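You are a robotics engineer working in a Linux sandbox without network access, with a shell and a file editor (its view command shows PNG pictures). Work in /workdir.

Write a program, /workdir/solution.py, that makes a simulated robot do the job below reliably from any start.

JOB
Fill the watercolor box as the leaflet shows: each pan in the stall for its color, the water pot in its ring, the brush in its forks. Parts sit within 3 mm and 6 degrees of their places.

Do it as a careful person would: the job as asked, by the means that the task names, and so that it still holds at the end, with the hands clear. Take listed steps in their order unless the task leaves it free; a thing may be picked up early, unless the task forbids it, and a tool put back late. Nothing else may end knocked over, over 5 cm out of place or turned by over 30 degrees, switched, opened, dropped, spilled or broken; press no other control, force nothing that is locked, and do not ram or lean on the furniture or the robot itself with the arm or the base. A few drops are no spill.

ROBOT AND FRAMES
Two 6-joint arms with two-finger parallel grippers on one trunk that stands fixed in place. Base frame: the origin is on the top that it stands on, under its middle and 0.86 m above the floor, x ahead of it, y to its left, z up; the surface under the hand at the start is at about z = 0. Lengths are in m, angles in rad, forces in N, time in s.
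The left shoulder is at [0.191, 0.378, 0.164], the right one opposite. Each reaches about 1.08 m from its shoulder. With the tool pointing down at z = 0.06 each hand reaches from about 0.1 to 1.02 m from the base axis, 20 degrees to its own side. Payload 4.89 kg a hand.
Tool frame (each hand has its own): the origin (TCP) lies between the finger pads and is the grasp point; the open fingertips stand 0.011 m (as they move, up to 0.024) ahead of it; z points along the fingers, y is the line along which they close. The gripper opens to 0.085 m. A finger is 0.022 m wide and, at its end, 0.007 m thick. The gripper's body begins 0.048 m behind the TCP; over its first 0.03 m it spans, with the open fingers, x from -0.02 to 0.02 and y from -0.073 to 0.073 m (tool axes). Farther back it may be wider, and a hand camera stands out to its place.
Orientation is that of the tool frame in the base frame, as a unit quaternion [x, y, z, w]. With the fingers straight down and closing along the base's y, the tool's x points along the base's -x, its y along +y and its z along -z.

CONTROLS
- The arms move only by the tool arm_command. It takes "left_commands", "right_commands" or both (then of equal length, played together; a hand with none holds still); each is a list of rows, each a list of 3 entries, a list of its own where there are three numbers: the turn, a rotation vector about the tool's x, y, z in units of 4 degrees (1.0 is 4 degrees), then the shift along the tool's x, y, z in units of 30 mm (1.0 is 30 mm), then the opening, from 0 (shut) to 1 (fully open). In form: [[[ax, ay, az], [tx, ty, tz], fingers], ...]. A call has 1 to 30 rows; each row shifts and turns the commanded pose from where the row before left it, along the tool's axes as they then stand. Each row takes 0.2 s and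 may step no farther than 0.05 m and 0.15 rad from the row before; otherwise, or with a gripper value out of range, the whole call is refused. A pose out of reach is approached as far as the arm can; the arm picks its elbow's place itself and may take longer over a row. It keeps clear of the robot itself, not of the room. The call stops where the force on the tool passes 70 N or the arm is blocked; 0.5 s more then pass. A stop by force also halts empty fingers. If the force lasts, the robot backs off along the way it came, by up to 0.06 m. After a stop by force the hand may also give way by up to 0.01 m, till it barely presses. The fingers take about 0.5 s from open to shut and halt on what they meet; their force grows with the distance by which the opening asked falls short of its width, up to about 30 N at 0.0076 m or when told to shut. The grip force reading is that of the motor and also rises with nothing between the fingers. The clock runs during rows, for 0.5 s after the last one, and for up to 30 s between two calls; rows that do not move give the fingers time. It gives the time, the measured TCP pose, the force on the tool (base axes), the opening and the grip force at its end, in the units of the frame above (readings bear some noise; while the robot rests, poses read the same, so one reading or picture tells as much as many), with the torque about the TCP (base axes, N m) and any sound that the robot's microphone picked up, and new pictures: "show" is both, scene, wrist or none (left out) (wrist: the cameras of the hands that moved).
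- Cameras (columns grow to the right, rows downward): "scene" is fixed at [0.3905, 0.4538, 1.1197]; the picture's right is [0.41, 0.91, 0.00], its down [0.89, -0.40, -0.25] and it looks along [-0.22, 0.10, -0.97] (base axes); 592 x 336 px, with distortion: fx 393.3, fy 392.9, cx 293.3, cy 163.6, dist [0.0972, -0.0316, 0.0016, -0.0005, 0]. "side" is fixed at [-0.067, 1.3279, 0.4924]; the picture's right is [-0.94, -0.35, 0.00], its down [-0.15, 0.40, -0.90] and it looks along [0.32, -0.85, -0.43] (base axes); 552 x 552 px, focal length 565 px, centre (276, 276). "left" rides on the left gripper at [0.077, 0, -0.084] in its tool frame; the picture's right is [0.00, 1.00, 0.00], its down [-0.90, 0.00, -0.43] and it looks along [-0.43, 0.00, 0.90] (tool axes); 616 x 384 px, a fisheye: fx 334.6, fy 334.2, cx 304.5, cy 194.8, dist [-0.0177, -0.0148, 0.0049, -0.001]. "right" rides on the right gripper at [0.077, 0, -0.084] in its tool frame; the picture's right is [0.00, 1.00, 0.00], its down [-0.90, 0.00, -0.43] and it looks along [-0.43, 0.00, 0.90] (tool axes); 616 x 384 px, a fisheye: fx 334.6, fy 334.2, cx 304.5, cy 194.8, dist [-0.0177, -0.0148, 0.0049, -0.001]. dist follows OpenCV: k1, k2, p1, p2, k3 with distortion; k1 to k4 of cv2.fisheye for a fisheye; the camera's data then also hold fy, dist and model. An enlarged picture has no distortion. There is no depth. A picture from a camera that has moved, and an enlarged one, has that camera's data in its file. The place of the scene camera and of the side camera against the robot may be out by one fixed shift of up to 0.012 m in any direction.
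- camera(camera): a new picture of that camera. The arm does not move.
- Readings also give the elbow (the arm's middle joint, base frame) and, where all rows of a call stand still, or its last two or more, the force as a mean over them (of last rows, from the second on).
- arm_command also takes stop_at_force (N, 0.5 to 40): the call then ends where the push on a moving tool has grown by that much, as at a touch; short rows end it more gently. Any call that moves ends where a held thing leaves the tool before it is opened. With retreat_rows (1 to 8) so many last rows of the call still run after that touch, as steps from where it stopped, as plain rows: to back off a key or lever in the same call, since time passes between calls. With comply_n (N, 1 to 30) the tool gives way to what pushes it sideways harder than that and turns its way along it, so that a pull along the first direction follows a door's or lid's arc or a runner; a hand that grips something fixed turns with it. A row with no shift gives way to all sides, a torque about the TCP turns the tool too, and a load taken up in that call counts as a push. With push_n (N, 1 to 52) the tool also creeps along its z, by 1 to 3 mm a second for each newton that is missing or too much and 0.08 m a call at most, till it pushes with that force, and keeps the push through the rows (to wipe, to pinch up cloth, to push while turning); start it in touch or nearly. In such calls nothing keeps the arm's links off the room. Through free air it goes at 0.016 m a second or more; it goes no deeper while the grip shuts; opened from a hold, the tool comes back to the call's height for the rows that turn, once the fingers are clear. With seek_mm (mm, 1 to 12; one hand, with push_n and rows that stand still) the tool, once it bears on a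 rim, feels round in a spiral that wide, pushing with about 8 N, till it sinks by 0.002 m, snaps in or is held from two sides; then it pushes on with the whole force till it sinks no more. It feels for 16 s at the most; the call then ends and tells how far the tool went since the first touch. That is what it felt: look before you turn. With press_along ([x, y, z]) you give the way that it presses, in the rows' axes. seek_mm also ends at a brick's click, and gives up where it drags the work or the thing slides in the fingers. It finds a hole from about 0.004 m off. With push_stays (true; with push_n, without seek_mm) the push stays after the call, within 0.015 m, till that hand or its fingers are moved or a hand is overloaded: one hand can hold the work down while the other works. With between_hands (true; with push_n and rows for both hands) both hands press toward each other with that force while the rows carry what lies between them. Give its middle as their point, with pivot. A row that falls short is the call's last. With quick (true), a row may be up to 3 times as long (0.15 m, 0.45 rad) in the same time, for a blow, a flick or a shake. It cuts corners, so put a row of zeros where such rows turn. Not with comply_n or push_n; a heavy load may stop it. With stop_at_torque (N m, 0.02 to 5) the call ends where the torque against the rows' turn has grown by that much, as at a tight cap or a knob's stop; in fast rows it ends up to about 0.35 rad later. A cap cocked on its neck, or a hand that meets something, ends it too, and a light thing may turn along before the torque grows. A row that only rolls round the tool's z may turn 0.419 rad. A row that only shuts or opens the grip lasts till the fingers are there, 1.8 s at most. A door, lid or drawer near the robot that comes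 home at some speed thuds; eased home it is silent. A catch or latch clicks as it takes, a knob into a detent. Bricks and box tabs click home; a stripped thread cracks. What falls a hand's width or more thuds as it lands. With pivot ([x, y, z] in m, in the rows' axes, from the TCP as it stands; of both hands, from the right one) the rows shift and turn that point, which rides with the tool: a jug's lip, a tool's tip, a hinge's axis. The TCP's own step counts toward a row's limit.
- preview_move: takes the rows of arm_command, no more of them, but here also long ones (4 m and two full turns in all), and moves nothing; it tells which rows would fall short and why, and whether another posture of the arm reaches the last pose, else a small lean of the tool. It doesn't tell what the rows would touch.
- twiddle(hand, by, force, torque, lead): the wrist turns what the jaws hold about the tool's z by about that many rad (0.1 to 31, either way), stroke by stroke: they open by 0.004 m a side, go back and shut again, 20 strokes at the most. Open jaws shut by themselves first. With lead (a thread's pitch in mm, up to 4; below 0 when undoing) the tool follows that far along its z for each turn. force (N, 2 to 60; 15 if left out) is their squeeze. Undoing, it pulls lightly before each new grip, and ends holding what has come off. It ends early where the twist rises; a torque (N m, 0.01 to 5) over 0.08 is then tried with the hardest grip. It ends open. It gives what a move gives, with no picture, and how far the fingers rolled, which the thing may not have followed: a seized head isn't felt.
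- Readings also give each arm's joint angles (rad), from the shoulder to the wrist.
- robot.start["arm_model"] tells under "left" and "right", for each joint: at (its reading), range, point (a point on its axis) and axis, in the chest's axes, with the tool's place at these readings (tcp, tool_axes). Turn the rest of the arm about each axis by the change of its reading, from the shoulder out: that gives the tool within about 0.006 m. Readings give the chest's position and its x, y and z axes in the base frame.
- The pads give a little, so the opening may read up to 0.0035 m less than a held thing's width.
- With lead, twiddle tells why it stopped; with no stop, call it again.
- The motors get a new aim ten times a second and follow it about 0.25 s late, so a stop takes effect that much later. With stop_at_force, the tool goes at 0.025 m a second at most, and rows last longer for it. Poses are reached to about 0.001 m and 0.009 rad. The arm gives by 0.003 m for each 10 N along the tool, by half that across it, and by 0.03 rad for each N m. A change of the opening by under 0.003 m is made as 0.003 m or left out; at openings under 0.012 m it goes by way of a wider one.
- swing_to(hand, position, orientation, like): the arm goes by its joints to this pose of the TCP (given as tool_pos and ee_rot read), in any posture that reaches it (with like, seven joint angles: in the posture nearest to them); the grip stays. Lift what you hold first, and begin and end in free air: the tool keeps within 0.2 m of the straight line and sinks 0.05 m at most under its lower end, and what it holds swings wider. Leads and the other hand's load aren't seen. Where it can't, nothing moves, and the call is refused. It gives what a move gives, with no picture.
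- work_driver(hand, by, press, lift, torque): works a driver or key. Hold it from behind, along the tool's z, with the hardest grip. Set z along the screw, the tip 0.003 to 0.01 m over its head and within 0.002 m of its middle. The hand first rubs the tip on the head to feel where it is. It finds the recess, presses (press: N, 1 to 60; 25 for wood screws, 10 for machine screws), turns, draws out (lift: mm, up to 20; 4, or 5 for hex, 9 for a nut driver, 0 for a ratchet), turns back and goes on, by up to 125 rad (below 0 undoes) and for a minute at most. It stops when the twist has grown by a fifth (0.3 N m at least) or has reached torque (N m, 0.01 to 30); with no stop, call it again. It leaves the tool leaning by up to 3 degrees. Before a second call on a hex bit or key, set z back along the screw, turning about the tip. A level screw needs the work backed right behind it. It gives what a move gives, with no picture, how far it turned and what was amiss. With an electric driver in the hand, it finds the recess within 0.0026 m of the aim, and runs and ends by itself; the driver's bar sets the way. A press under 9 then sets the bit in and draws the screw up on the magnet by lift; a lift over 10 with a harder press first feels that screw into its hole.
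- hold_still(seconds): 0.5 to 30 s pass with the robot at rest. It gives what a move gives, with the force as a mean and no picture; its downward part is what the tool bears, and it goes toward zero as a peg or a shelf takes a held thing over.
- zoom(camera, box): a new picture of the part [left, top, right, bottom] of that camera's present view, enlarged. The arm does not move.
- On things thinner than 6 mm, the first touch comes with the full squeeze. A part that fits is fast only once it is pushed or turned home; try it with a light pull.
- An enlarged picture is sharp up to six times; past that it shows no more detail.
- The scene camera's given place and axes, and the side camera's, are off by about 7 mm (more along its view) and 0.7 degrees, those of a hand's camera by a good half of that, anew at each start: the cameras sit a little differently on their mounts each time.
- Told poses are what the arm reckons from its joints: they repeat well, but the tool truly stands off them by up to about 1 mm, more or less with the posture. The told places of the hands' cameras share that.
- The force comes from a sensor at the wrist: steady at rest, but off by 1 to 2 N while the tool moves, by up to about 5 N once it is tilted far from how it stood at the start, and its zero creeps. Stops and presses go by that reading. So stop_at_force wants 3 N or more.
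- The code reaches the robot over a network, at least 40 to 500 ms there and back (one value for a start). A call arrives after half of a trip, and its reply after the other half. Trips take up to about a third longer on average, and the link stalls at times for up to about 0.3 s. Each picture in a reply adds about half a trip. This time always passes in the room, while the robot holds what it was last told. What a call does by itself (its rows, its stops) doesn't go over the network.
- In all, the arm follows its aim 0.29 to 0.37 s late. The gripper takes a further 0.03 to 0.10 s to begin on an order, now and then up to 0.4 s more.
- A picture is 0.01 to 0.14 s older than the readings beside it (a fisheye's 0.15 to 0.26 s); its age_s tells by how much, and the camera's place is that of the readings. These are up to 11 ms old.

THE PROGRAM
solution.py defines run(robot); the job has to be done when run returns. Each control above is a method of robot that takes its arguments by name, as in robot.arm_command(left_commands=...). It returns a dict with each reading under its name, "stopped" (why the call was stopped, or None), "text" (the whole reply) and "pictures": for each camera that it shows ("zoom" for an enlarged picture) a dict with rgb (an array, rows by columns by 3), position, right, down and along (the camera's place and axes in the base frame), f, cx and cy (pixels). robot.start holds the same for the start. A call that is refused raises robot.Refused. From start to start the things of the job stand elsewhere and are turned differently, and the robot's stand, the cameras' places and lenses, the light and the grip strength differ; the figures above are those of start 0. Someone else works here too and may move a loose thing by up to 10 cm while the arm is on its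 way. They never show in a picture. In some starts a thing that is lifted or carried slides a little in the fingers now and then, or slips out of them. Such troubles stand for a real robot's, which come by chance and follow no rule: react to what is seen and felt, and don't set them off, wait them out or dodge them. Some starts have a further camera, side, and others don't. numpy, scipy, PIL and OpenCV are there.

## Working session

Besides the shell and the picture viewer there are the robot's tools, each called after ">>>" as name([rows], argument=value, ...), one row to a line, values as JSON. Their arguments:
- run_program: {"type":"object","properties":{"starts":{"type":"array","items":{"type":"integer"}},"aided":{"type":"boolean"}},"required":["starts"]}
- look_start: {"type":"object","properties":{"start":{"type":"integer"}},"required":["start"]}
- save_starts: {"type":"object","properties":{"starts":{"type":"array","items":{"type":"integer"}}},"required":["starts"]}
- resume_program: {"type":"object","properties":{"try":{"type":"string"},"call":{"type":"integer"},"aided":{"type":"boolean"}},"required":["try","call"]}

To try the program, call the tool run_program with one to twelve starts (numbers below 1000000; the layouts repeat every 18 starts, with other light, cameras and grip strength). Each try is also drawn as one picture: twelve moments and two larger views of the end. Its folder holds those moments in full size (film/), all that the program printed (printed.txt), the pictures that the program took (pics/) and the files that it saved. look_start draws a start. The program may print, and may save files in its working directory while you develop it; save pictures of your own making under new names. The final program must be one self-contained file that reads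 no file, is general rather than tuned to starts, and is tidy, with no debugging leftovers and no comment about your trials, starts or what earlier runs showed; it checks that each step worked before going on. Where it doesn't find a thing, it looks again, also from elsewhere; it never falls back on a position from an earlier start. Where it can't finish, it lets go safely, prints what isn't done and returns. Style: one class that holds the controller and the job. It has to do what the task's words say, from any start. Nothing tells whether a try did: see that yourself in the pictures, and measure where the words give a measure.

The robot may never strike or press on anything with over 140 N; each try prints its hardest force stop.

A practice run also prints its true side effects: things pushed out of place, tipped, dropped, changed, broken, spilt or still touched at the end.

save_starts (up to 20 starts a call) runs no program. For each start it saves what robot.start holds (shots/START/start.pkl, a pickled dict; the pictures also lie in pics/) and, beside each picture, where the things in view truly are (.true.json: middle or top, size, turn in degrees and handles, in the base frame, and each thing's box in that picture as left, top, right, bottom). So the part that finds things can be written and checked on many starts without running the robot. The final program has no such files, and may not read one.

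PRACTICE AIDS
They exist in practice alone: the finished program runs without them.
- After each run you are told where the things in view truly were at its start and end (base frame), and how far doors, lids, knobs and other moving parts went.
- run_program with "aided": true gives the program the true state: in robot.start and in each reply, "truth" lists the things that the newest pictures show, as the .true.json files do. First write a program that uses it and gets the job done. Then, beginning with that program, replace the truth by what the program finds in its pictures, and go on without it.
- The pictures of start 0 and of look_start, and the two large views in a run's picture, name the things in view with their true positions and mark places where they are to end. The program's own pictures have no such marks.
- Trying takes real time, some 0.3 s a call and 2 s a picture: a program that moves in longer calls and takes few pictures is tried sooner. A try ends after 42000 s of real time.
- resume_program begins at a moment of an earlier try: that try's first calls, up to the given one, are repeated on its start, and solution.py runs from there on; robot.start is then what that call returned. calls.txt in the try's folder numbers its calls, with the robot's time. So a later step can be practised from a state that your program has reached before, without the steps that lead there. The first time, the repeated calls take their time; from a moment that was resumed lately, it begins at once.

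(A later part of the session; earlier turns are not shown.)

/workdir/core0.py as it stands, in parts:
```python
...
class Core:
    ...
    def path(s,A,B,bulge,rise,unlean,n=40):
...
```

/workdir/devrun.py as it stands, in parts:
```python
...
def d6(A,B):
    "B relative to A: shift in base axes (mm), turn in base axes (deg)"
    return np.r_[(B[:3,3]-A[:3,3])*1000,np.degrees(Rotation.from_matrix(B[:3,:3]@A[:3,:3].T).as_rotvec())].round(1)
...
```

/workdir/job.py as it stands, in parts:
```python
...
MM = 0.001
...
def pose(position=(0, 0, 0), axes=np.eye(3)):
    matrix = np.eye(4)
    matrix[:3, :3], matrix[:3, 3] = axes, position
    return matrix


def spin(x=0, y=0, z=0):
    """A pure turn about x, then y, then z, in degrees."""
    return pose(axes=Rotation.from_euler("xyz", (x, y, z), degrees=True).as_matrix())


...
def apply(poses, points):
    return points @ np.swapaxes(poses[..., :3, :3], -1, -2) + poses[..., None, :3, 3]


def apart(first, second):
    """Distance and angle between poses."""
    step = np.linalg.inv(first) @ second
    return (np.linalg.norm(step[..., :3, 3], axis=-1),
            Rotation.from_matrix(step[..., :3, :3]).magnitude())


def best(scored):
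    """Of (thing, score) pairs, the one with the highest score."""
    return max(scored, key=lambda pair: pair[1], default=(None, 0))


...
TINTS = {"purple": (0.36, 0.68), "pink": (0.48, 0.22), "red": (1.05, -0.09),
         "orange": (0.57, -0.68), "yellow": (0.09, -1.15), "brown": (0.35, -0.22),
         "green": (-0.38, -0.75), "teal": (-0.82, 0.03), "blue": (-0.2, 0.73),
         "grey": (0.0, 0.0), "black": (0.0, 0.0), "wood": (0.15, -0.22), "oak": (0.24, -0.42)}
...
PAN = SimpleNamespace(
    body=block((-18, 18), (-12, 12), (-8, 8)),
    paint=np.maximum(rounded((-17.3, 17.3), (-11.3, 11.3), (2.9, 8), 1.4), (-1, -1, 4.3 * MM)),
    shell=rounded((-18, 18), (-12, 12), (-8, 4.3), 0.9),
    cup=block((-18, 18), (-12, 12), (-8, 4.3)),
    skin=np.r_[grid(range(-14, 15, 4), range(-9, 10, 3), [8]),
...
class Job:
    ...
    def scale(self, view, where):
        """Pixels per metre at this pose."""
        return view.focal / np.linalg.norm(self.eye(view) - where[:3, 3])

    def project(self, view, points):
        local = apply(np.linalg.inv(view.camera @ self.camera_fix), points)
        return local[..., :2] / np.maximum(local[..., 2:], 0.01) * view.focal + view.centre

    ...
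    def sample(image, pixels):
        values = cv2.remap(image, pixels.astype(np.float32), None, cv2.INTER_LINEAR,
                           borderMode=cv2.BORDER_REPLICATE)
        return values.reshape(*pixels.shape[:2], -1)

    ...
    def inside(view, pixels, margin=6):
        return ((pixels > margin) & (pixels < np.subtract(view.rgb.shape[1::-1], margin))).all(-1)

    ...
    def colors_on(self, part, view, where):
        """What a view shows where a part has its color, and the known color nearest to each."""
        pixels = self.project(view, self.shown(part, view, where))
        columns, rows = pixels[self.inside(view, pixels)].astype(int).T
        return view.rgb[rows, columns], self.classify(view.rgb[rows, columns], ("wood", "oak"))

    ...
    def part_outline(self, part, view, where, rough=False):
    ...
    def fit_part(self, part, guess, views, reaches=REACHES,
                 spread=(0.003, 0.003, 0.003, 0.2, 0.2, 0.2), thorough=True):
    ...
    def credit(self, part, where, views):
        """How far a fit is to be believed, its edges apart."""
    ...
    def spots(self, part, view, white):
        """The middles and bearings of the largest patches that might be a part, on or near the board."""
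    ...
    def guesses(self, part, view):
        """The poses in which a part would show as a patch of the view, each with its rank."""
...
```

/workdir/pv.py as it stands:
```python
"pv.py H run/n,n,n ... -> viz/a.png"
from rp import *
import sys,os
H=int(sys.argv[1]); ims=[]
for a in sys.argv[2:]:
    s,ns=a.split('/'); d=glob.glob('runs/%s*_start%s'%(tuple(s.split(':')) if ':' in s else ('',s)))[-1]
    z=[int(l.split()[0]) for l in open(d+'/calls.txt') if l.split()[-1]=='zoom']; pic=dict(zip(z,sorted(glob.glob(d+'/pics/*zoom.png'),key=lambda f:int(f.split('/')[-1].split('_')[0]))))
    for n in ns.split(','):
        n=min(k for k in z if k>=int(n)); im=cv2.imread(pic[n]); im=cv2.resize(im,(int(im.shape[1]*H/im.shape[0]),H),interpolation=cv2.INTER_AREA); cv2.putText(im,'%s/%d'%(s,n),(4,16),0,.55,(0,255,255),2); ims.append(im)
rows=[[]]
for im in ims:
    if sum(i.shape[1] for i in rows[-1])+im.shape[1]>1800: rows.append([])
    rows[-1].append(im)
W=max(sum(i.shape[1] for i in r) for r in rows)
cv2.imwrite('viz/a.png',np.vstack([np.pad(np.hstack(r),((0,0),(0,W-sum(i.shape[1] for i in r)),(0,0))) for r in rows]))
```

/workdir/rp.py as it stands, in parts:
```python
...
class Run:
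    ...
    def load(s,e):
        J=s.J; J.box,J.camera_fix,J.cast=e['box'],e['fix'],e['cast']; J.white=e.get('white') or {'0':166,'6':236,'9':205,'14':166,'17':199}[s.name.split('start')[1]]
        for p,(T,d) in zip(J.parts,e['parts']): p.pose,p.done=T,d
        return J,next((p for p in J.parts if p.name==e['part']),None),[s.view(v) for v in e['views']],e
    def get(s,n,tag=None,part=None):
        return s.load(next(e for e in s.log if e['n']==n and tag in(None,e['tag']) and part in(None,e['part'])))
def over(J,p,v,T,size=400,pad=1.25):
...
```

```bash
cd /workdir && export OMP_NUM_THREADS=1 OPENBLAS_NUM_THREADS=1; sed -n '/^\[147 /,/^\[176 /p' runs/019_start212/dev.txt | cut -c1-130 | head -30; python pv.py 300 019:212/154,156,158,160,162,164 019:213/223,225
```

```text
[147 359s]   MOVE-SHORT go [ 1.8 -0.8 -0.1 -0.   0.  -0.3] F [0.0, -0.2, -0.1] open 0.0279  ([-1.251, -0.431, 0.0, 2.574, 1.892, 1
[147 359s] MISHAP it isn't held as it should be
[148 360s]   grip 28.0 -> 27.9 0.0 [0.3, -0.1, 0.1]
[152 365s]   MEASURE red pan [150, 152] 0.28 [270.5 547.7  24.7] up -1.00
[160 381s]   detect red pan [158, 160] 0.53 [348. 337.  20.] up -0.10
[160 381s]   detect red pan [158, 160] 0.44 [361. 351.  27.] up 0.11
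[164 401s]   detect red pan [162, 164] 0.43 [348. 328.  31.] up -0.09
[164 401s]   MEASURE red pan [162, 164] 0.43 [348.2 328.   31.2] up -0.09
[168 411s]   detect red pan [166, 168] 0.45 [360. 327.  33.] up 0.10
[168 411s]   MEASURE red pan [166, 168] 0.45 [360.2 327.3  33.2] up 0.10
[172 421s]   detect red pan [170, 172] 0.51 [361. 325.  27.] up 0.18
[172 421s]   detect red pan [170, 172] 0.39 [364. 340.  31.] up -0.05
[172 421s]   MEASURE red pan [170, 172] 0.51 [361.5 324.8  26.9] up 0.18
[176 434s]   detect red pan [174, 176] 0.45 [349. 331.  17.] up -0.04
```

View /workdir/viz/a.png

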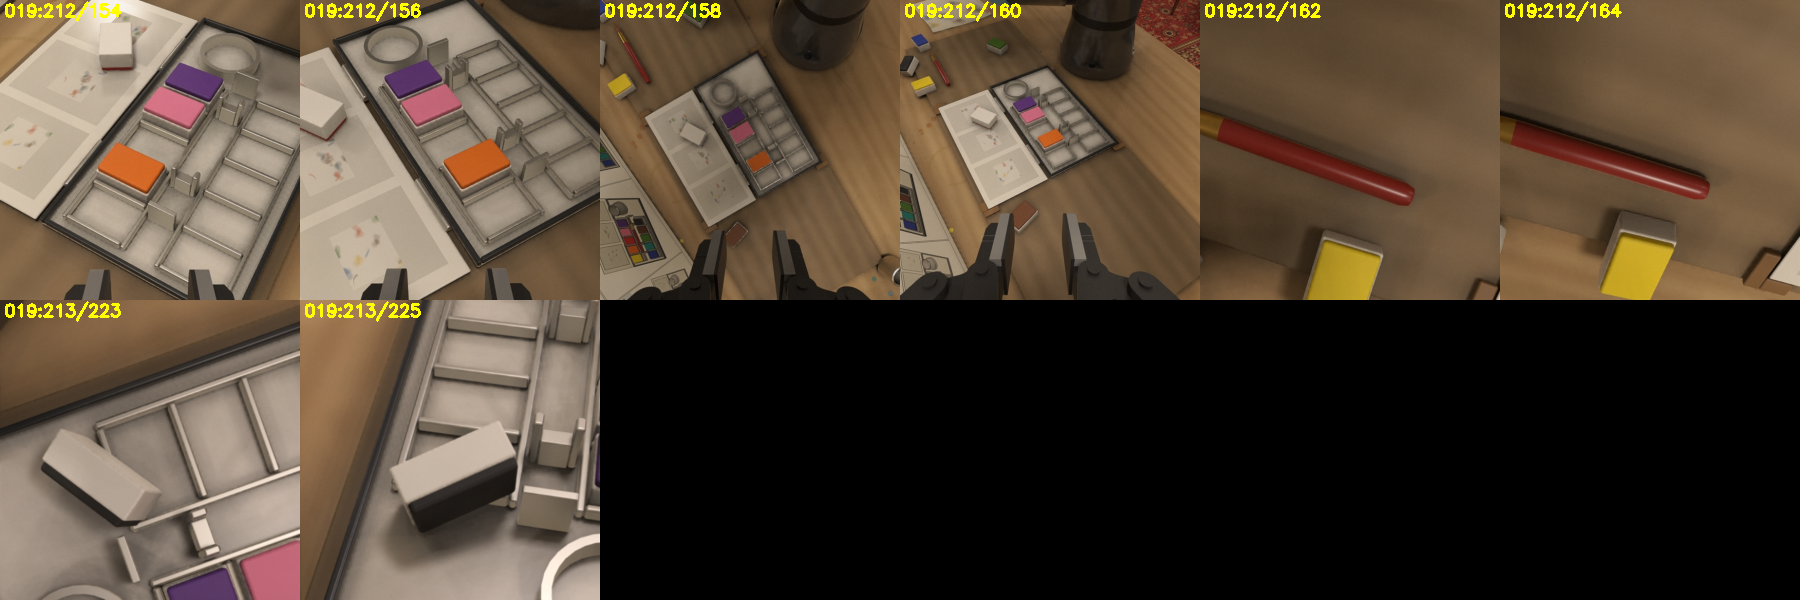

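```bash
cd /workdir && cat > e1.py <<'EOF'
from rp import *
R=Run('019_start212')
G=pose((.331,.482,.020))@spin(z=32+90)@spin(x=180)
ims=[]
for n in (156,160):
    J,p,vs,e=R.get(n,'detect'); p.pose=None
    T,s=J.fit_part(p,G,vs); print(n,'%.2f credit %.2f'%(s,J.credit(p,T,vs)),d6(G,T))
    for v in vs:
        c,l=J.colors_on(p,v,T); print('  ',v.n,len(c),{list(TINTS)[k]:int((l==k).sum()) for k in set(l)},np.median(c,0) if len(c) else '', 'scale %.1f'%(J.scale(v,T)/1000))
        print('   spots',[(s[:2,3]*1000).round() for s in J.spots(p,v,False)],'white',[(s[:2,3]*1000).round() for s in J.spots(p,v,True)])
        g=[w for r,w in J.guesses(p,v) if w[2,2]<-.5 and apart(w,G)[0]<.03]; print('   guesses',[d6(G,w)[[0,1,2]].round().tolist()+[round(np.degrees(apart(G@PAN.alike,w)[1].min()))] for w in g][:8])
        ims.append(over(J,p,v,T,450,1.3))
cv2.imwrite('viz/a.png',np.hstack(ims)[...,::-1])
EOF
export OMP_NUM_THREADS=1 OPENBLAS_NUM_THREADS=1; python e1.py
```

```text
156 0.24 credit 0.60 [-0.5 -0.6 -0.2 -0.4 -0.8  0.7]
   154 17 {'black': 2, 'red': 7, 'brown': 8} [84.43 37.26 28.44] scale 2.5
   spots [] white [array([318., 505.]), array([220., 510.]), array([220., 570.])]
   guesses [[-15.0, 25.0, -4.0, 88], [-15.0, 25.0, -4.0, 2], [-15.0, 25.0, -4.0, 58], [-15.0, 25.0, -4.0, 54]]
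   156 21 {'grey': 12, 'brown': 7, 'pink': 2} [130.6  117.79 101.24] scale 2.8
   spots [] white [array([225., 510.])]
   guesses []
160 0.35 credit 0.60 [ 1.3  0.2 -0.9  2.7 -3.9  0.6]
   158 0 {}  scale 1.2
   spots [array([353., 338.]), array([514., 580.])] white [array([481., 537.]), array([202., 497.]), array([233., 582.]), array([548., 587.]), array([323., 502.]), array([219., 538.]), array([349., 593.])]
   guesses [[-8.0, 20.0, -4.0, 89], [-8.0, 20.0, -4.0, 1], [-8.0, 20.0, -4.0, 57], [-8.0, 20.0, -4.0, 55], [-9.0, 23.0, 6.0, 89], [-9.0, 23.0, 6.0, 1], [-9.0, 23.0, 6.0, 57], [-9.0, 23.0, 6.0, 55]]
   160 26 {'grey': 26} [102.7   82.09  69.97] scale 1.2
   spots [array([355., 342.])] white [array([225., 161.]), array([225., 570.]), array([260., 140.]), array([224., 511.]), array([225., 600.])]
   guesses []
```

View /workdir/viz/a.png

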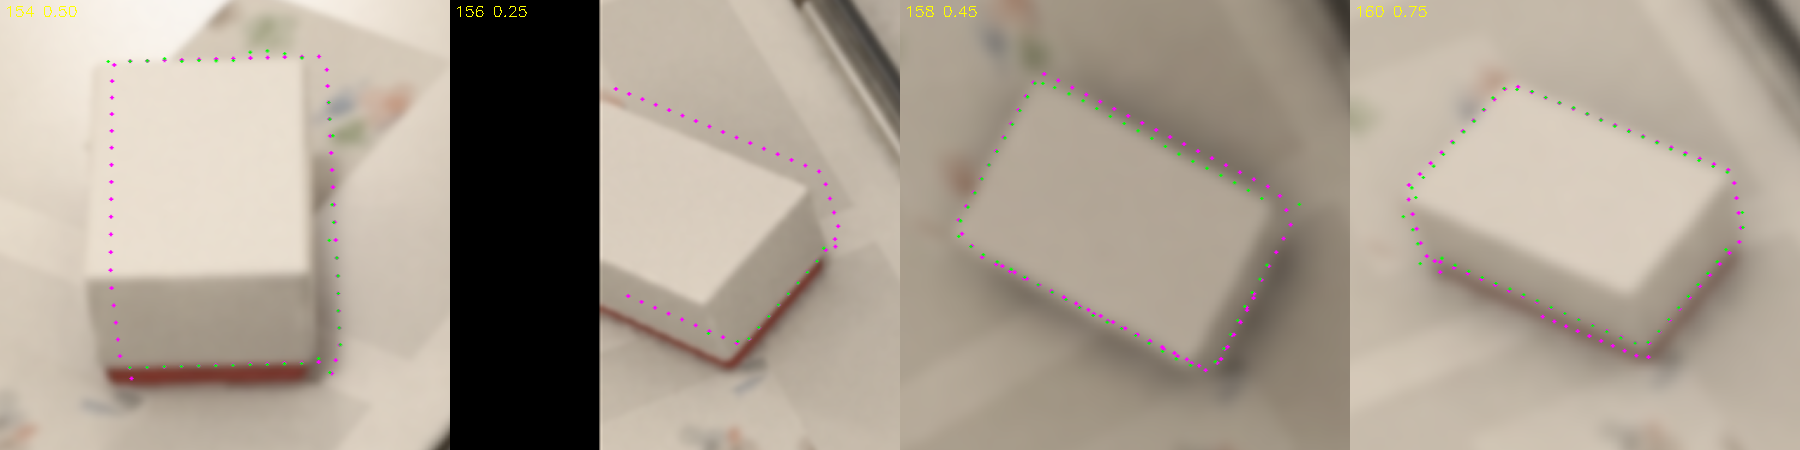

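```bash
cd /workdir && f(){ grep -E 'INJECT|MEASURE|PLAN|MISHAP|SEATED |SEEK|SHORT|BOX|REVIEW|grip' runs/019_start$1/dev.txt | grep -v -e 'SHORT go' -e '   grip.* 0.0 \[' | cut -c1-125 | awk '!/MEASURE/ || $0 !~ / 0\.[0-4][0-9] /'; }; echo == 214; f 214 | head -14;  f 214 | awk '/water pot/{p=1} p' | head -62; echo == 217; f 217 | awk '/water pot/{p=1} p' | head -36
```

```text
== 214
[17 33s] BOX [231.35 519.22  11.93] [-0.  -0.  -0.2] fix [ 3.   5.5  0.4  0.  -0.2  0.6] [ 0.07 -0.1 ]
[29 117s]   MEASURE purple pan [27, 29] 1.00 [257.3 669.2  16. ] up 1.00
[29 117s] PLAN purple pan direct 24 6.0 [-123.   10.] [-0. 10.] [257. 668.  40.] [264. 491.  46.]
[34 127s]   grip 16.0 -> 24.2 19.7 [-0.7, -0.5, 0.6]
[47 151s]   MEASURE purple pan [45, 47] 1.00 [262.3 490.9  19.8] up 1.00
[47 151s] SEATED purple pan [ 0.  -0.1 -0.2] up [-0.16  0.17] yaw -0.2
[51 159s]   MEASURE orange pan [49, 51] 1.00 [349.6 788.1  15.7] up 1.00
[51 159s] PLAN orange pan direct 24 6.0 [-25.   5.] [-0.  5.] [352. 787.  40.] [265. 575.  46.]
[56 169s]   grip 16.0 -> 24.2 20.0 [0.0, -0.5, 0.6]
[68 187s]   MEASURE orange pan [66, 68] 0.96 [262.3 575.7  19.3] up 1.00
[68 187s] SEATED orange pan [ 0.   1.2 -0.6] up [-0.51 -0.14] yaw -0.1
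[72 194s]   MEASURE pink pan [70, 72] 0.60 [412.8 656.6  12.8] up 0.96
[80 211s]   MEASURE pink pan [78, 80] 0.60 [412.4 656.4  13. ] up 0.96
[88 237s]   MEASURE pink pan [86, 88] 0.60 [412.4 656.5  13.3] up 0.96
[636 1947s]   MEASURE water pot [634, 636] 0.85 [338.  713.9  25.5] up 1.00
[636 1947s] PLAN water pot direct 38 6.0 [76. 20.] [30. 20.] [341. 724.  47.] [265. 449.  52.]
[641 1972s]   grip 30.0 -> 37.4 17.9 [0.2, -0.8, 0.4]
[643 1978s] INJECT water pot [263. 450.  85.]
[644 1979s] MISHAP it isn't held as it should be
[649 1984s]   MEASURE water pot [647, 649] 0.56 [264.6 450.5  41.3] up 0.63
[653 2019s]   MEASURE water pot [651, 653] 0.57 [276.4 457.2  51.8] up 0.76
[661 2068s]   MEASURE water pot [659, 661] 0.51 [277.4 559.8  58. ] up 0.53
[665 2102s]   MEASURE water pot [663, 665] 0.53 [271.2 573.1  43.8] up -0.03
[669 2136s]   MEASURE water pot [667, 669] 0.52 [306.7 529.6  43.1] up 0.56
[681 2230s]   MEASURE water pot [679, 681] 0.55 [258.5 458.5  34.2] up 0.91
[685 2252s]   MEASURE water pot [683, 685] 0.50 [264.6 173.1  32.7] up 0.55
[697 2294s]   MEASURE water pot [695, 697] 0.58 [251.1 608.4  54.9] up 0.63
[701 2321s]   MEASURE water pot [699, 701] 0.57 [260.7 595.4  48.6] up 0.51
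[705 2355s]   MEASURE water pot [703, 705] 0.54 [227.4 624.8  42.9] up 0.52
[709 2378s]   MEASURE water pot [707, 709] 0.54 [215.5 585.4  52.2] up 0.53
[717 2443s]   MEASURE water pot [715, 717] 0.56 [261.6 441.3  26.5] up 0.93
[721 2475s]   MEASURE water pot [719, 721] 0.60 [269.7 500.2  55.4] up 0.61
[721 2475s] PLAN water pot direct 38 6.0 [ 88. -14.] [75. 45.] [274. 495.  77.] [259. 457.  48.]
[726 2519s] MISHAP it isn't held as it should be
[732 2528s]   MEASURE water pot [730, 732] 0.57 [248.1 461.5  54. ] up 0.64
[736 2563s]   MEASURE water pot [734, 736] 0.59 [266.2 506.2  54.8] up 0.60
[744 2612s]   MEASURE water pot [742, 744] 0.52 [304.  516.1  44.7] up 0.52
[748 2646s]   MEASURE water pot [746, 748] 0.54 [308.4 519.2  44.1] up 0.60
[752 2677s]   MEASURE water pot [750, 752] 0.55 [306.4 510.8  40. ] up 0.62
[756 2711s]   MEASURE water pot [754, 756] 0.50 [275.7 506.6  48.8] up 0.67
[764 2760s]   MEASURE water pot [762, 764] 0.60 [270.  527.3  56.3] up 0.70
[768 2787s]   MEASURE water pot [766, 768] 0.52 [304.7 519.1  44. ] up 0.51
[772 2821s]   MEASURE water pot [770, 772] 0.58 [259.  467.5  43.6] up 0.66
[776 2840s]   MEASURE water pot [774, 776] 0.59 [262.7 530.   54.4] up 0.54
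[784 2882s]   MEASURE water pot [782, 784] 0.51 [256.6 602.6  52.9] up 0.53
[788 2916s]   MEASURE water pot [786, 788] 0.50 [263.2 611.   49.4] up 0.64
[792 2950s]   MEASURE water pot [790, 792] 0.55 [262.1 596.7  49.5] up 0.47
[796 2985s]   MEASURE water pot [794, 796] 0.52 [266.2 617.7  49.3] up 0.88
[804 3035s]   MEASURE water pot [802, 804] 0.56 [257.6 443.2  26.3] up 0.99
[808 3064s]   MEASURE water pot [806, 808] 0.57 [260.3 482.5  55.3] up 0.65
[824 3146s]   MEASURE water pot [822, 824] 0.55 [303.9 521.4  42.3] up 0.51
[828 3179s]   MEASURE water pot [826, 828] 0.57 [282.3 585.5  56.7] up 0.60
[832 3214s]   MEASURE water pot [830, 832] 0.50 [252.8 583.6  52.1] up 0.58
[836 3242s]   MEASURE water pot [834, 836] 0.56 [221.  564.8  56.9] up 0.59
[841 3286s]   MOVE-SHORT inspect [-0.4  0.7  4.9 -0.3 -0.2  0.2] F [-0.2, 0.2, -0.4] open 0.0296  ([0.323, -0.202, 0.0, 1.873
[852 3325s]   MEASURE water pot [850, 852] 0.56 [258.6 437.8  37. ] up -1.00
[857 3366s]   MEASURE water pot [854, 857] 0.55 [304.6 466.6  49.7] up 0.59
[865 3413s]   MEASURE water pot [863, 865] 0.52 [253.3 606.3  51.2] up 0.64
[869 3447s]   MEASURE water pot [867, 869] 0.53 [263.8 595.5  50. ] up 0.47
[873 3480s]   MEASURE water pot [871, 873] 0.53 [251.5 608.9  48.5] up 0.69
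[877 3498s]   MEASURE water pot [875, 877] 0.50 [264.5 596.2  49.9] up 0.47
[885 3558s]   MEASURE water pot [883, 885] 0.52 [292.  431.2  35.5] up 0.56
[889 3590s]   MEASURE water pot [887, 889] 0.55 [279.3 472.1  44.3] up 0.61
[893 3618s]   MEASURE water pot [891, 893] 0.53 [267.9 453.8  33.5] up 0.92
[897 3638s]   MEASURE water pot [895, 897] 0.58 [266.8 504.1  43.3] up 0.63
[922 3747s]   MEASURE water pot [920, 922] 0.58 [257.  442.4  40. ] up -1.00
[930 3799s]   MEASURE water pot [928, 930] 0.54 [275.  449.3  41.9] up 0.58
[934 3834s]   MEASURE water pot [932, 934] 0.60 [278.8 441.1  42.1] up 0.72
[942 3884s]   MEASURE water pot [940, 942] 0.55 [269.4 577.6  50.4] up -0.01
[950 3952s]   MEASURE water pot [948, 950] 0.51 [304.6 526.   41.7] up 0.52
[954 3986s]   MEASURE water pot [952, 954] 0.66 [280.3 585.6  58.1] up 0.64
[954 3986s] PLAN water pot direct 38 6.0 [103.  -6.] [75. 45.] [281. 580.  81.] [259. 457.  48.]
[959 4026s] MISHAP it isn't held as it should be
[960 4027s]   grip 30.0 -> 29.6 0.2 [-1.2, 0.1, -0.7]
[965 4034s]   MEASURE water pot [963, 965] 0.55 [211.7 596.4  56.6] up 0.67
[969 4068s]   MEASURE water pot [967, 969] 0.51 [191.5 601.4  50.9] up 0.42
== 217
[367 765s]   MEASURE water pot [365, 367] 0.94 [190.8 829.   25.7] up 1.00
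[367 765s] PLAN water pot direct 38 6.0 [82. 15.] [15. 15.] [192. 840.  45.] [268. 447.  49.]
[372 791s]   grip 30.0 -> 36.4 37.0 [0.4, -0.5, -0.1]
[373 793s]   MOVE-SHORT pick [-0.  -0.2 -0.2 -0.1  0.2  0.2] F [0.5, -0.6, -0.3] open 0.0296 stopped in row 6 (left hand): th
[373 793s] MISHAP it isn't held as it should be
[478 1471s]   MEASURE water pot [476, 478] 0.53 [257.7 444.1  36.8] up -0.99
[508 1617s]   MEASURE water pot [506, 508] 0.50 [269.1 554.1  56.6] up 0.56
[528 1730s]   MEASURE water pot [526, 528] 0.54 [264.4 594.1  48.5] up 0.52
[532 1765s]   MEASURE water pot [530, 532] 0.55 [262.8 602.1  47.2] up 0.41
[536 1799s]   MEASURE water pot [534, 536] 0.54 [264.9 593.7  49.1] up 0.53
[564 1886s] PLAN water pot direct 38 6.0 [95. 46.] [135. -20.] [262. 626.  58.] [256. 445.  56.]
[569 1900s] MISHAP it isn't held as it should be
[575 1908s]   MEASURE water pot [573, 575] 0.55 [265.5 600.8  59. ] up 0.55
[587 1977s]   MEASURE water pot [585, 587] 0.50 [216.  607.8  56.3] up 0.49
[607 2138s]   MEASURE water pot [605, 607] 0.50 [258.3 446.   35. ] up -0.99
[615 2195s]   MEASURE water pot [613, 615] 0.57 [256.4 564.9  55.1] up 0.63
[647 2460s]   MEASURE water pot [645, 647] 0.56 [206.9 472.   62.6] up 0.71
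[651 2483s]   MEASURE water pot [649, 651] 0.58 [206.2 472.8  60.1] up 0.72
[675 2652s]   MEASURE water pot [673, 675] 0.58 [257.  443.6  36.9] up -0.99
[687 2714s]   MEASURE water pot [685, 687] 0.54 [200.5 600.4  42.6] up -0.06
[703 2839s]   MEASURE water pot [701, 703] 0.51 [247.7 571.2  51.6] up 0.51
[707 2873s]   MEASURE water pot [705, 707] 0.50 [248.6 572.6  49.8] up 0.53
[715 2942s]   MEASURE water pot [713, 715] 0.51 [201.1 571.3  44.8] up -0.20
[723 3000s]   MEASURE water pot [721, 723] 0.55 [257.6 445.8  38.4] up -1.00
[731 3053s]   MEASURE water pot [729, 731] 0.58 [257.8 443.3  36.6] up -1.00
[772 3260s]   MEASURE water pot [770, 772] 0.50 [257.1 445.   36.9] up -1.00
[800 3341s] PLAN water pot direct 38 6.0 [72. 54.] [15. 10.] [212. 494.  69.] [266. 447.  51.]
[802 3352s] MISHAP it isn't where it was
[812 3395s]   MEASURE water pot [810, 812] 0.51 [252.8 561.1  56.8] up 0.54
[828 3531s]   MEASURE water pot [826, 828] 0.58 [257.6 442.9  39.2] up -1.00
[840 3608s]   MEASURE water pot [838, 840] 0.50 [281.1 481.2  54.7] up 0.98
[848 3672s]   MEASURE water pot [846, 848] 0.55 [272.3 472.5  57.4] up 0.79
[909 4073s]   MEASURE water pot [907, 909] 0.54 [259.4 584.9  43.4] up 0.49
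[925 4191s]   MEASURE water pot [923, 925] 0.50 [269.  592.1  52.5] up 0.53
[966 4439s]   MEASURE water pot [964, 966] 0.50 [239.9 569.5  54. ] up 0.51
[970 4474s]   MEASURE water pot [968, 970] 0.50 [257.7 442.4  39.4] up -0.99
```

```bash
cd /workdir && export OMP_NUM_THREADS=1 OPENBLAS_NUM_THREADS=1; sed -n '/^\[373 /,/^\[400 /p' runs/019_start217/dev.txt | cut -c1-110 | head -24; python pv.py 295 019:217/376,378,380,382,384,386,388,390 019:214/647,649,655,657
```

```text
[373 793s]   MOVE-SHORT pick [-0.  -0.2 -0.2 -0.1  0.2  0.2] F [0.5, -0.6, -0.3] open 0.0296 stopped in row 6 
[373 793s] MISHAP it isn't held as it should be
[374 794s]   grip 30.0 -> 29.6 0.0 [0.4, -0.2, -0.7]
[378 798s]   MEASURE water pot [376, 378] 0.11 [189.9 829.2  21. ] up 1.00
[386 812s]   detect water pot [384, 386] 0.36 [203. 606.  53.] up 0.94
[390 836s]   detect water pot [388, 390] 0.42 [202. 617.  50.] up 0.57
[390 836s]   detect water pot [388, 390] 0.41 [218. 605.  52.] up 0.69
[390 836s]   MEASURE water pot [388, 390] 0.42 [202.3 617.2  50.2] up 0.57
[394 871s]   detect water pot [392, 394] 0.43 [199. 574.  53.] up 0.53
[394 871s]   detect water pot [392, 394] 0.43 [200. 599.  54.] up 0.51
[394 871s]   MEASURE water pot [392, 394] 0.43 [199.4 574.4  53.3] up 0.53
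[402 922s]   detect water pot [400, 402] 0.36 [280. 429.  32.] up -0.00
[402 922s]   detect water pot [400, 402] 0.36 [286. 425.  46.] up -0.01
[406 950s]   detect water pot [404, 406] 0.49 [260. 442.  36.] up -1.00
[406 950s]   detect water pot [404, 406] 0.46 [271. 448.  50.] up 0.66
[406 950s]   MEASURE water pot [404, 406] 0.49 [260.  442.1  36.5] up -1.00
[410 989s]   detect water pot [408, 410] 0.44 [284. 467.  52.] up 0.63
[410 989s]   detect water pot [408, 410] 0.43 [283. 485.  52.] up 0.92
[410 989s]   MEASURE water pot [408, 410] 0.44 [284.1 467.   52. ] up 0.63
[414 1011s]   detect water pot [412, 414] 0.47 [271. 432.  33.] up 0.75
[414 1011s]   detect water pot [412, 414] 0.44 [285. 418.  50.] up 0.90
[414 1011s]   MEASURE water pot [412, 414] 0.47 [270.7 431.9  33.1] up 0.75
[418 1033s]   detect water pot [416, 418] 0.46 [259. 442.  36.] up -1.00
[418 1033s]   detect water pot [416, 418] 0.42 [278. 429.  30.] up 0.95
```

View /workdir/viz/a.png

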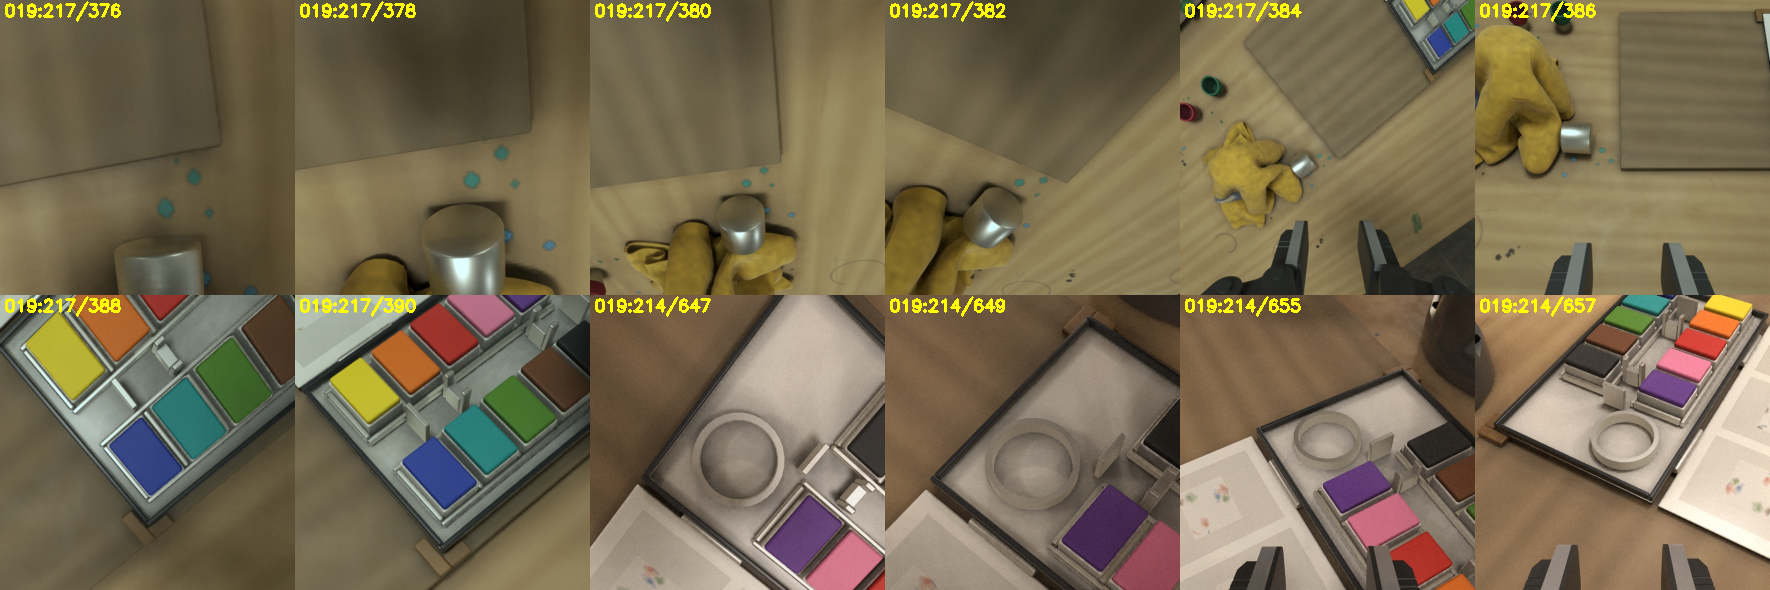

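```bash
cd /workdir && cat > e1.py <<'EOF'
from rp import *
ims=[]
def case(name,G0,ns):
  R=Run(name)
  for e in R.log:
    if e['tag']!='detect' or e['part']!='water pot' or not ns[0]<=e['n']<=ns[1]: continue
    vs=[SimpleNamespace(**v) for v in e['views']]; R.J.camera_fix=e['fix']
    J,p,vs,e=R.load(e)
    if not all(J.inside(v,J.project(v,np.array([G0])),15)[0] for v in vs): continue
    p.pose=None
    T,s=best(J.fit_part(p,pose(G0)@spin(x=90,z=z),vs) for z in range(0,360,20))
    print(name,e['n'],'%.2f credit %.2f'%(s,J.credit(p,T,vs)),(T[:3,3]*1000).round(),T[:3,2],'scale %.1f'%(J.scale(vs[0],T)/1000),'logged %.2f'%e['res'][1],[[ (s[:2,3]*1000).round().tolist() for s in J.spots(p,v,False) if apart(s,T)[0]<.04] for v in vs])
    ims.extend(over(J,p,v,T,300,1.1) for v in vs)
case('019_start217',(.196,.882,.019),(380,470))
case('019_start214',(.459,.477,.018),(645,720))
ims=ims[:12]
while len(ims)%6: ims.append(ims[0]*0)
cv2.imwrite('viz/a.png',np.vstack([np.hstack(ims[i:i+6]) for i in range(0,len(ims),6)])[...,::-1])
EOF
export OMP_NUM_THREADS=1 OPENBLAS_NUM_THREADS=1; time python e1.py
```

```text
019_start217 382 0.41 credit 0.45 [197. 884.  18.] [ 0.07  1.   -0.02] scale 2.5 logged 0.29 [[[195.0, 900.0]], []]
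019_start217 386 0.30 credit 0.45 [197. 883.  18.] [ 0.08  1.   -0.  ] scale 1.2 logged 0.36 [[[195.0, 885.0]], [[198.0, 885.0]]]
019_start217 398 0.31 credit 0.45 [197. 881.  18.] [ 0.08  0.99 -0.14] scale 1.3 logged 0.24 [[], [[196.0, 882.0]]]
019_start217 442 0.28 credit 0.45 [197. 882.  20.] [ 0.08  0.98 -0.15] scale 1.4 logged 0.31 [[[193.0, 885.0]], [[197.0, 878.0]]]
019_start214 677 0.29 credit 0.45 [460. 475.  18.] [-0.09  1.    0.02] scale 1.1 logged 0.46 [[], []]
real	0m12.407s
user	0m11.051s
sys	0m1.009s
```

View /workdir/viz/a.png

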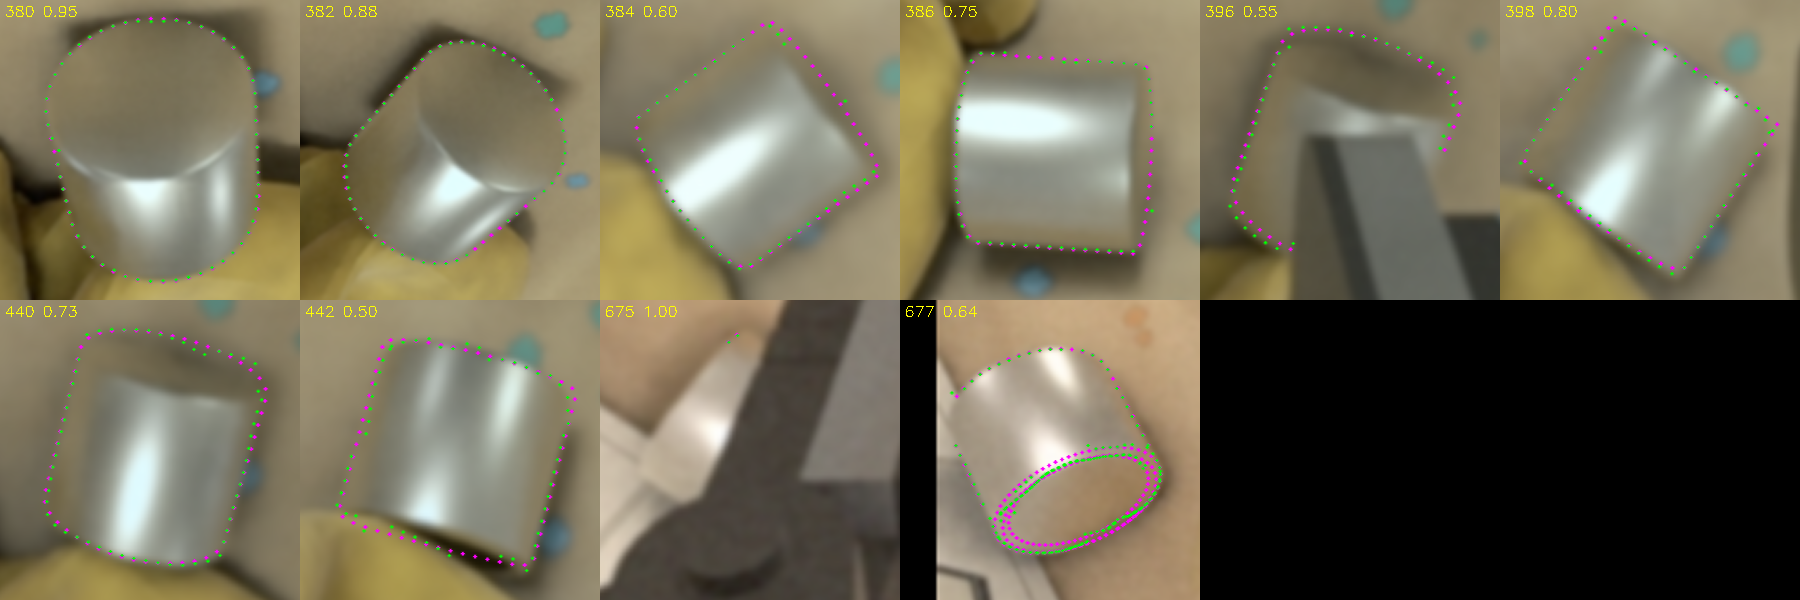

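```bash
cd /workdir && cat > e2.py <<'EOF'
"true vs phantom: per-point features"
from rp import *
import os
from multiprocessing import Pool
def feats(J,p,vs,T):
    out=[]
    for v in vs:
        scale=J.scale(v,T); span=max(.6*MM*scale,2.); steps=np.arange(-int(span)-2,int(span)+3)
        for points,normals,cue in J.part_outline(p,v,T):
            if not len(points): continue
            px=J.project(v,apply(T,points)); lines=px[:,None]+steps[:,None]*normals[:,None]; side=normals[:,None,::-1]*(1,-1)
            S=np.array([J.sample(v.rgb,lines+k*side) for k in(-2,0,2)]); rgb=S.mean(0)
            val=gaussian_filter1d(cue(rgb) if cue else rgb,span/6,axis=1,mode='nearest'); sl=(val[:,:-2]-val[:,2:])/2
            sl=sl.max(2) if cue else np.sqrt((sl**2).mean(2))
            pk=(sl[:,1:-1]>=sl[:,:-2])&(sl[:,1:-1]>=sl[:,2:]); lk=pk*np.maximum(sl[:,1:-1],0)*np.exp(-(steps[2:-2]/span)**2)
            pick,each=lk.argmax(1),np.arange(len(points)); b,c,a=(sl[each,pick+k] for k in range(3))
            off=steps[2+pick]+(a-b)/np.maximum(4*c-2*b-2*a,1e-6); least=max(1.2/np.hypot(1.5,span/6),.05*np.quantile(c,.8))
            hit=pk[each,pick]&(c>least)&(np.abs(off)<max(1,.4*MM*scale))
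            tan=np.linalg.norm((S[2]-S[0])[each,pick+2],axis=1); nor=np.linalg.norm(rgb[each,pick+4]-rgb[each,pick],axis=1)
            out.append(np.c_[hit,tan/(nor+1e-6),sl.min(1)/np.maximum(c,1e-6),c])
    return np.concatenate(out) if out else np.zeros((1,4))
def work(name):
    R=Run(name); out=[]; k=0
    for e in R.log:
        if e['tag']!='measure' or not e['views']: continue
        s=e['res'][1]; pot=e['part']=='water pot'; lost=name[:3]=='019' and (name[-3:],e['part']) in(('214','water pot'),('217','water pot'),('212','red pan'))
        if s>.75: lab='T'
        elif lost and s>.45: lab='F'
        else: continue
        k+=1
        if not pot and lab=='T' and k%3 and 'brush' not in e['part']: continue
        J,p,vs,e=R.load(e); out.append((lab,'pot' if pot else e['part'][-3:],name[-3:],e['n'],feats(J,p,vs,e['res'][0]),len(vs),e['res'][0][2,2],J.credit(p,e['res'][0],vs)))
    if name=='019_start217':
        for n in(382,386,398,442):
            J,p,vs,e=R.get(n,'detect'); T,s=J.fit_part(p,pose((.197,.883,.018))@spin(x=-90,z=-4),vs); out.append(('S','pot','217',n,feats(J,p,vs,T),2,0,1))
    if name[:3]=='017':
        for e in R.log:
            if e['tag']=='detect' and e['n']<30 and e['res'][1]>.5 and e['part']=='water pot':
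                J,p,vs,e=R.load(e); out.append(('V','pot',name[-3:],e['n'],feats(J,p,vs,e['res'][0]),2,1,1))
    return out
if __name__=='__main__':
    O=sum(Pool(2).map(work,[os.path.basename(d) for d in sorted(glob.glob('runs/01[79]_*'))],1),[]); pickle.dump(O,open('viz/e2.pkl','wb'))
EOF
cat > e3.py <<'EOF'
import pickle,numpy as np
np.set_printoptions(precision=2,suppress=True,linewidth=200)
O=pickle.load(open('viz/e2.pkl','rb'))
for nm,f in [('base',lambda F:F[:,0]>0),('tan.5',lambda F:(F[:,0]>0)&(F[:,1]<.5)),('tan.3',lambda F:(F[:,0]>0)&(F[:,1]<.3)),('tan.2',lambda F:(F[:,0]>0)&(F[:,1]<.2)),('prom.4',lambda F:(F[:,0]>0)&(F[:,2]<.4)),('both',lambda F:(F[:,0]>0)&(F[:,1]<.3)&(F[:,2]<.4))]:
    print(nm)
    for kind,labs in(('pot','TSVF'),('pan','TF'),('ush','T')):
        for lab in labs:
            s=np.array([f(o[4]).sum()/max(len(o[4]),45*o[5]) for o in O if o[0]==lab and o[1]==kind])
            print('  ',kind,lab,len(s),s if lab=='S' else np.quantile(s,[0,.05,.5] if lab!='F' else [.5,.9,.97,1]),end=' |')
        print()
EOF
export OMP_NUM_THREADS=1 OPENBLAS_NUM_THREADS=1; time python e2.py && python e3.py
```

```text
base
   pot T 34 [0.78 0.83 0.93] |   pot S 4 [0.92 0.69 0.71 0.66] |   pot V 13 [0.52 0.53 0.59] |   pot F 218 [0.53 0.67 0.74 0.77] |
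   pan T 139 [0.77 0.9  1.  ] |   pan F 70 [0.48 0.54 0.57 0.57] |
   ush T 52 [0.51 0.58 0.92] |
tan.5
   pot T 34 [0.73 0.78 0.87] |   pot S 4 [0.85 0.55 0.56 0.54] |   pot V 13 [0.36 0.42 0.54] |   pot F 218 [0.3  0.57 0.68 0.71] |
   pan T 139 [0.71 0.88 0.98] |   pan F 70 [0.46 0.51 0.53 0.54] |
   ush T 52 [0.44 0.52 0.68] |
tan.3
   pot T 34 [0.64 0.71 0.81] |   pot S 4 [0.75 0.44 0.51 0.42] |   pot V 13 [0.31 0.32 0.45] |   pot F 218 [0.21 0.54 0.65 0.7 ] |
   pan T 139 [0.59 0.83 0.95] |   pan F 70 [0.44 0.49 0.52 0.54] |
   ush T 52 [0.41 0.45 0.56] |
tan.2
   pot T 34 [0.52 0.61 0.7 ] |   pot S 4 [0.62 0.33 0.42 0.34] |   pot V 13 [0.26 0.27 0.35] |   pot F 218 [0.14 0.49 0.59 0.67] |
   pan T 139 [0.5  0.76 0.91] |   pan F 70 [0.42 0.47 0.49 0.54] |
   ush T 52 [0.34 0.37 0.49] |
prom.4
   pot T 34 [0.75 0.8  0.92] |   pot S 4 [0.88 0.61 0.57 0.6 ] |   pot V 13 [0.49 0.5  0.57] |   pot F 218 [0.44 0.61 0.7  0.75] |
   pan T 139 [0.77 0.9  1.  ] |   pan F 70 [0.48 0.53 0.56 0.56] |
   ush T 52 [0.48 0.53 0.88] |
both
   pot T 34 [0.63 0.69 0.81] |   pot S 4 [0.74 0.4  0.4  0.39] |   pot V 13 [0.3  0.31 0.44] |   pot F 218 [0.18 0.51 0.63 0.7 ] |
   pan T 139 [0.59 0.83 0.95] |   pan F 70 [0.44 0.49 0.52 0.54] |
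   ush T 52 [0.39 0.41 0.53] |
real	0m23.058s
user	0m32.278s
sys	0m1.713s
```

```bash
cd /workdir && cat > e4.py <<'EOF'
from rp import *
O=pickle.load(open('viz/e2.pkl','rb'))
f=lambda o:((o[4][:,0]>0)&(o[4][:,1]<.5)).sum()/max(len(o[4]),45*o[5])
F=sorted([o for o in O if o[0]=='F' and o[1]=='pot'],key=lambda o:-f(o))
ims=[]; last=[]
for o in F[:40]:
    R=Run('019_start'+o[2]); J,p,vs,e=R.get(o[3],'measure'); T=e['res'][0]
    if any(apart(T,L)[0]<.005 and abs(T[2,2]-L[2,2])<.3 for L in last): continue
    last.append(T); print(o[2],o[3],'%.2f credit %.2f'%(f(o),o[7]),len(o[4]),(T[:3,3]*1000).round(),'%.2f'%T[2,2])
    ims+=[over(J,p,v,T,300,1.1) for v in vs]
ims=ims[:12]
while len(ims)%6: ims.append(ims[0]*0)
cv2.imwrite('viz/a.png',np.vstack([np.hstack(ims[i:i+6]) for i in range(0,len(ims),6)])[...,::-1])
EOF
export OMP_NUM_THREADS=1 OPENBLAS_NUM_THREADS=1; python e4.py
```

```text
217 731 0.71 credit 0.75 120 [258. 443.  37.] -1.00
217 687 0.69 credit 0.75 77 [201. 600.  43.] -0.06
214 985 0.64 credit 0.75 120 [198. 607.  48.] 0.00
214 852 0.62 credit 0.75 109 [259. 438.  37.] -1.00
217 1307 0.62 credit 0.75 80 [263. 600.  42.] 0.03
214 942 0.62 credit 0.75 91 [269. 578.  50.] -0.01
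217 1551 0.60 credit 0.75 120 [261. 587.  47.] 0.04
214 1029 0.57 credit 0.75 120 [201. 583.  55.] -0.01
217 715 0.57 credit 0.75 90 [201. 571.  45.] -0.20
217 852 0.57 credit 0.75 120 [258. 448.  41.] -1.00
217 873 0.57 credit 0.75 120 [262. 445.  38.] -0.99
217 1279 0.56 credit 0.75 101 [261. 451.  37.] -0.98
214 1231 0.55 credit 0.75 120 [272. 611.  45.] -0.15
217 462 0.55 credit 0.75 120 [263. 583.  43.] -0.17
217 1455 0.54 credit 0.75 101 [269. 513.  49.] -0.10
217 627 0.53 credit 0.75 112 [267. 607.  42.] -0.07
214 1223 0.53 credit 0.75 120 [206. 610.  43.] -0.01
214 665 0.48 credit 0.75 113 [271. 573.  44.] -0.03
217 528 0.42 credit 1.00 441 [264. 594.  49.] 0.52
```

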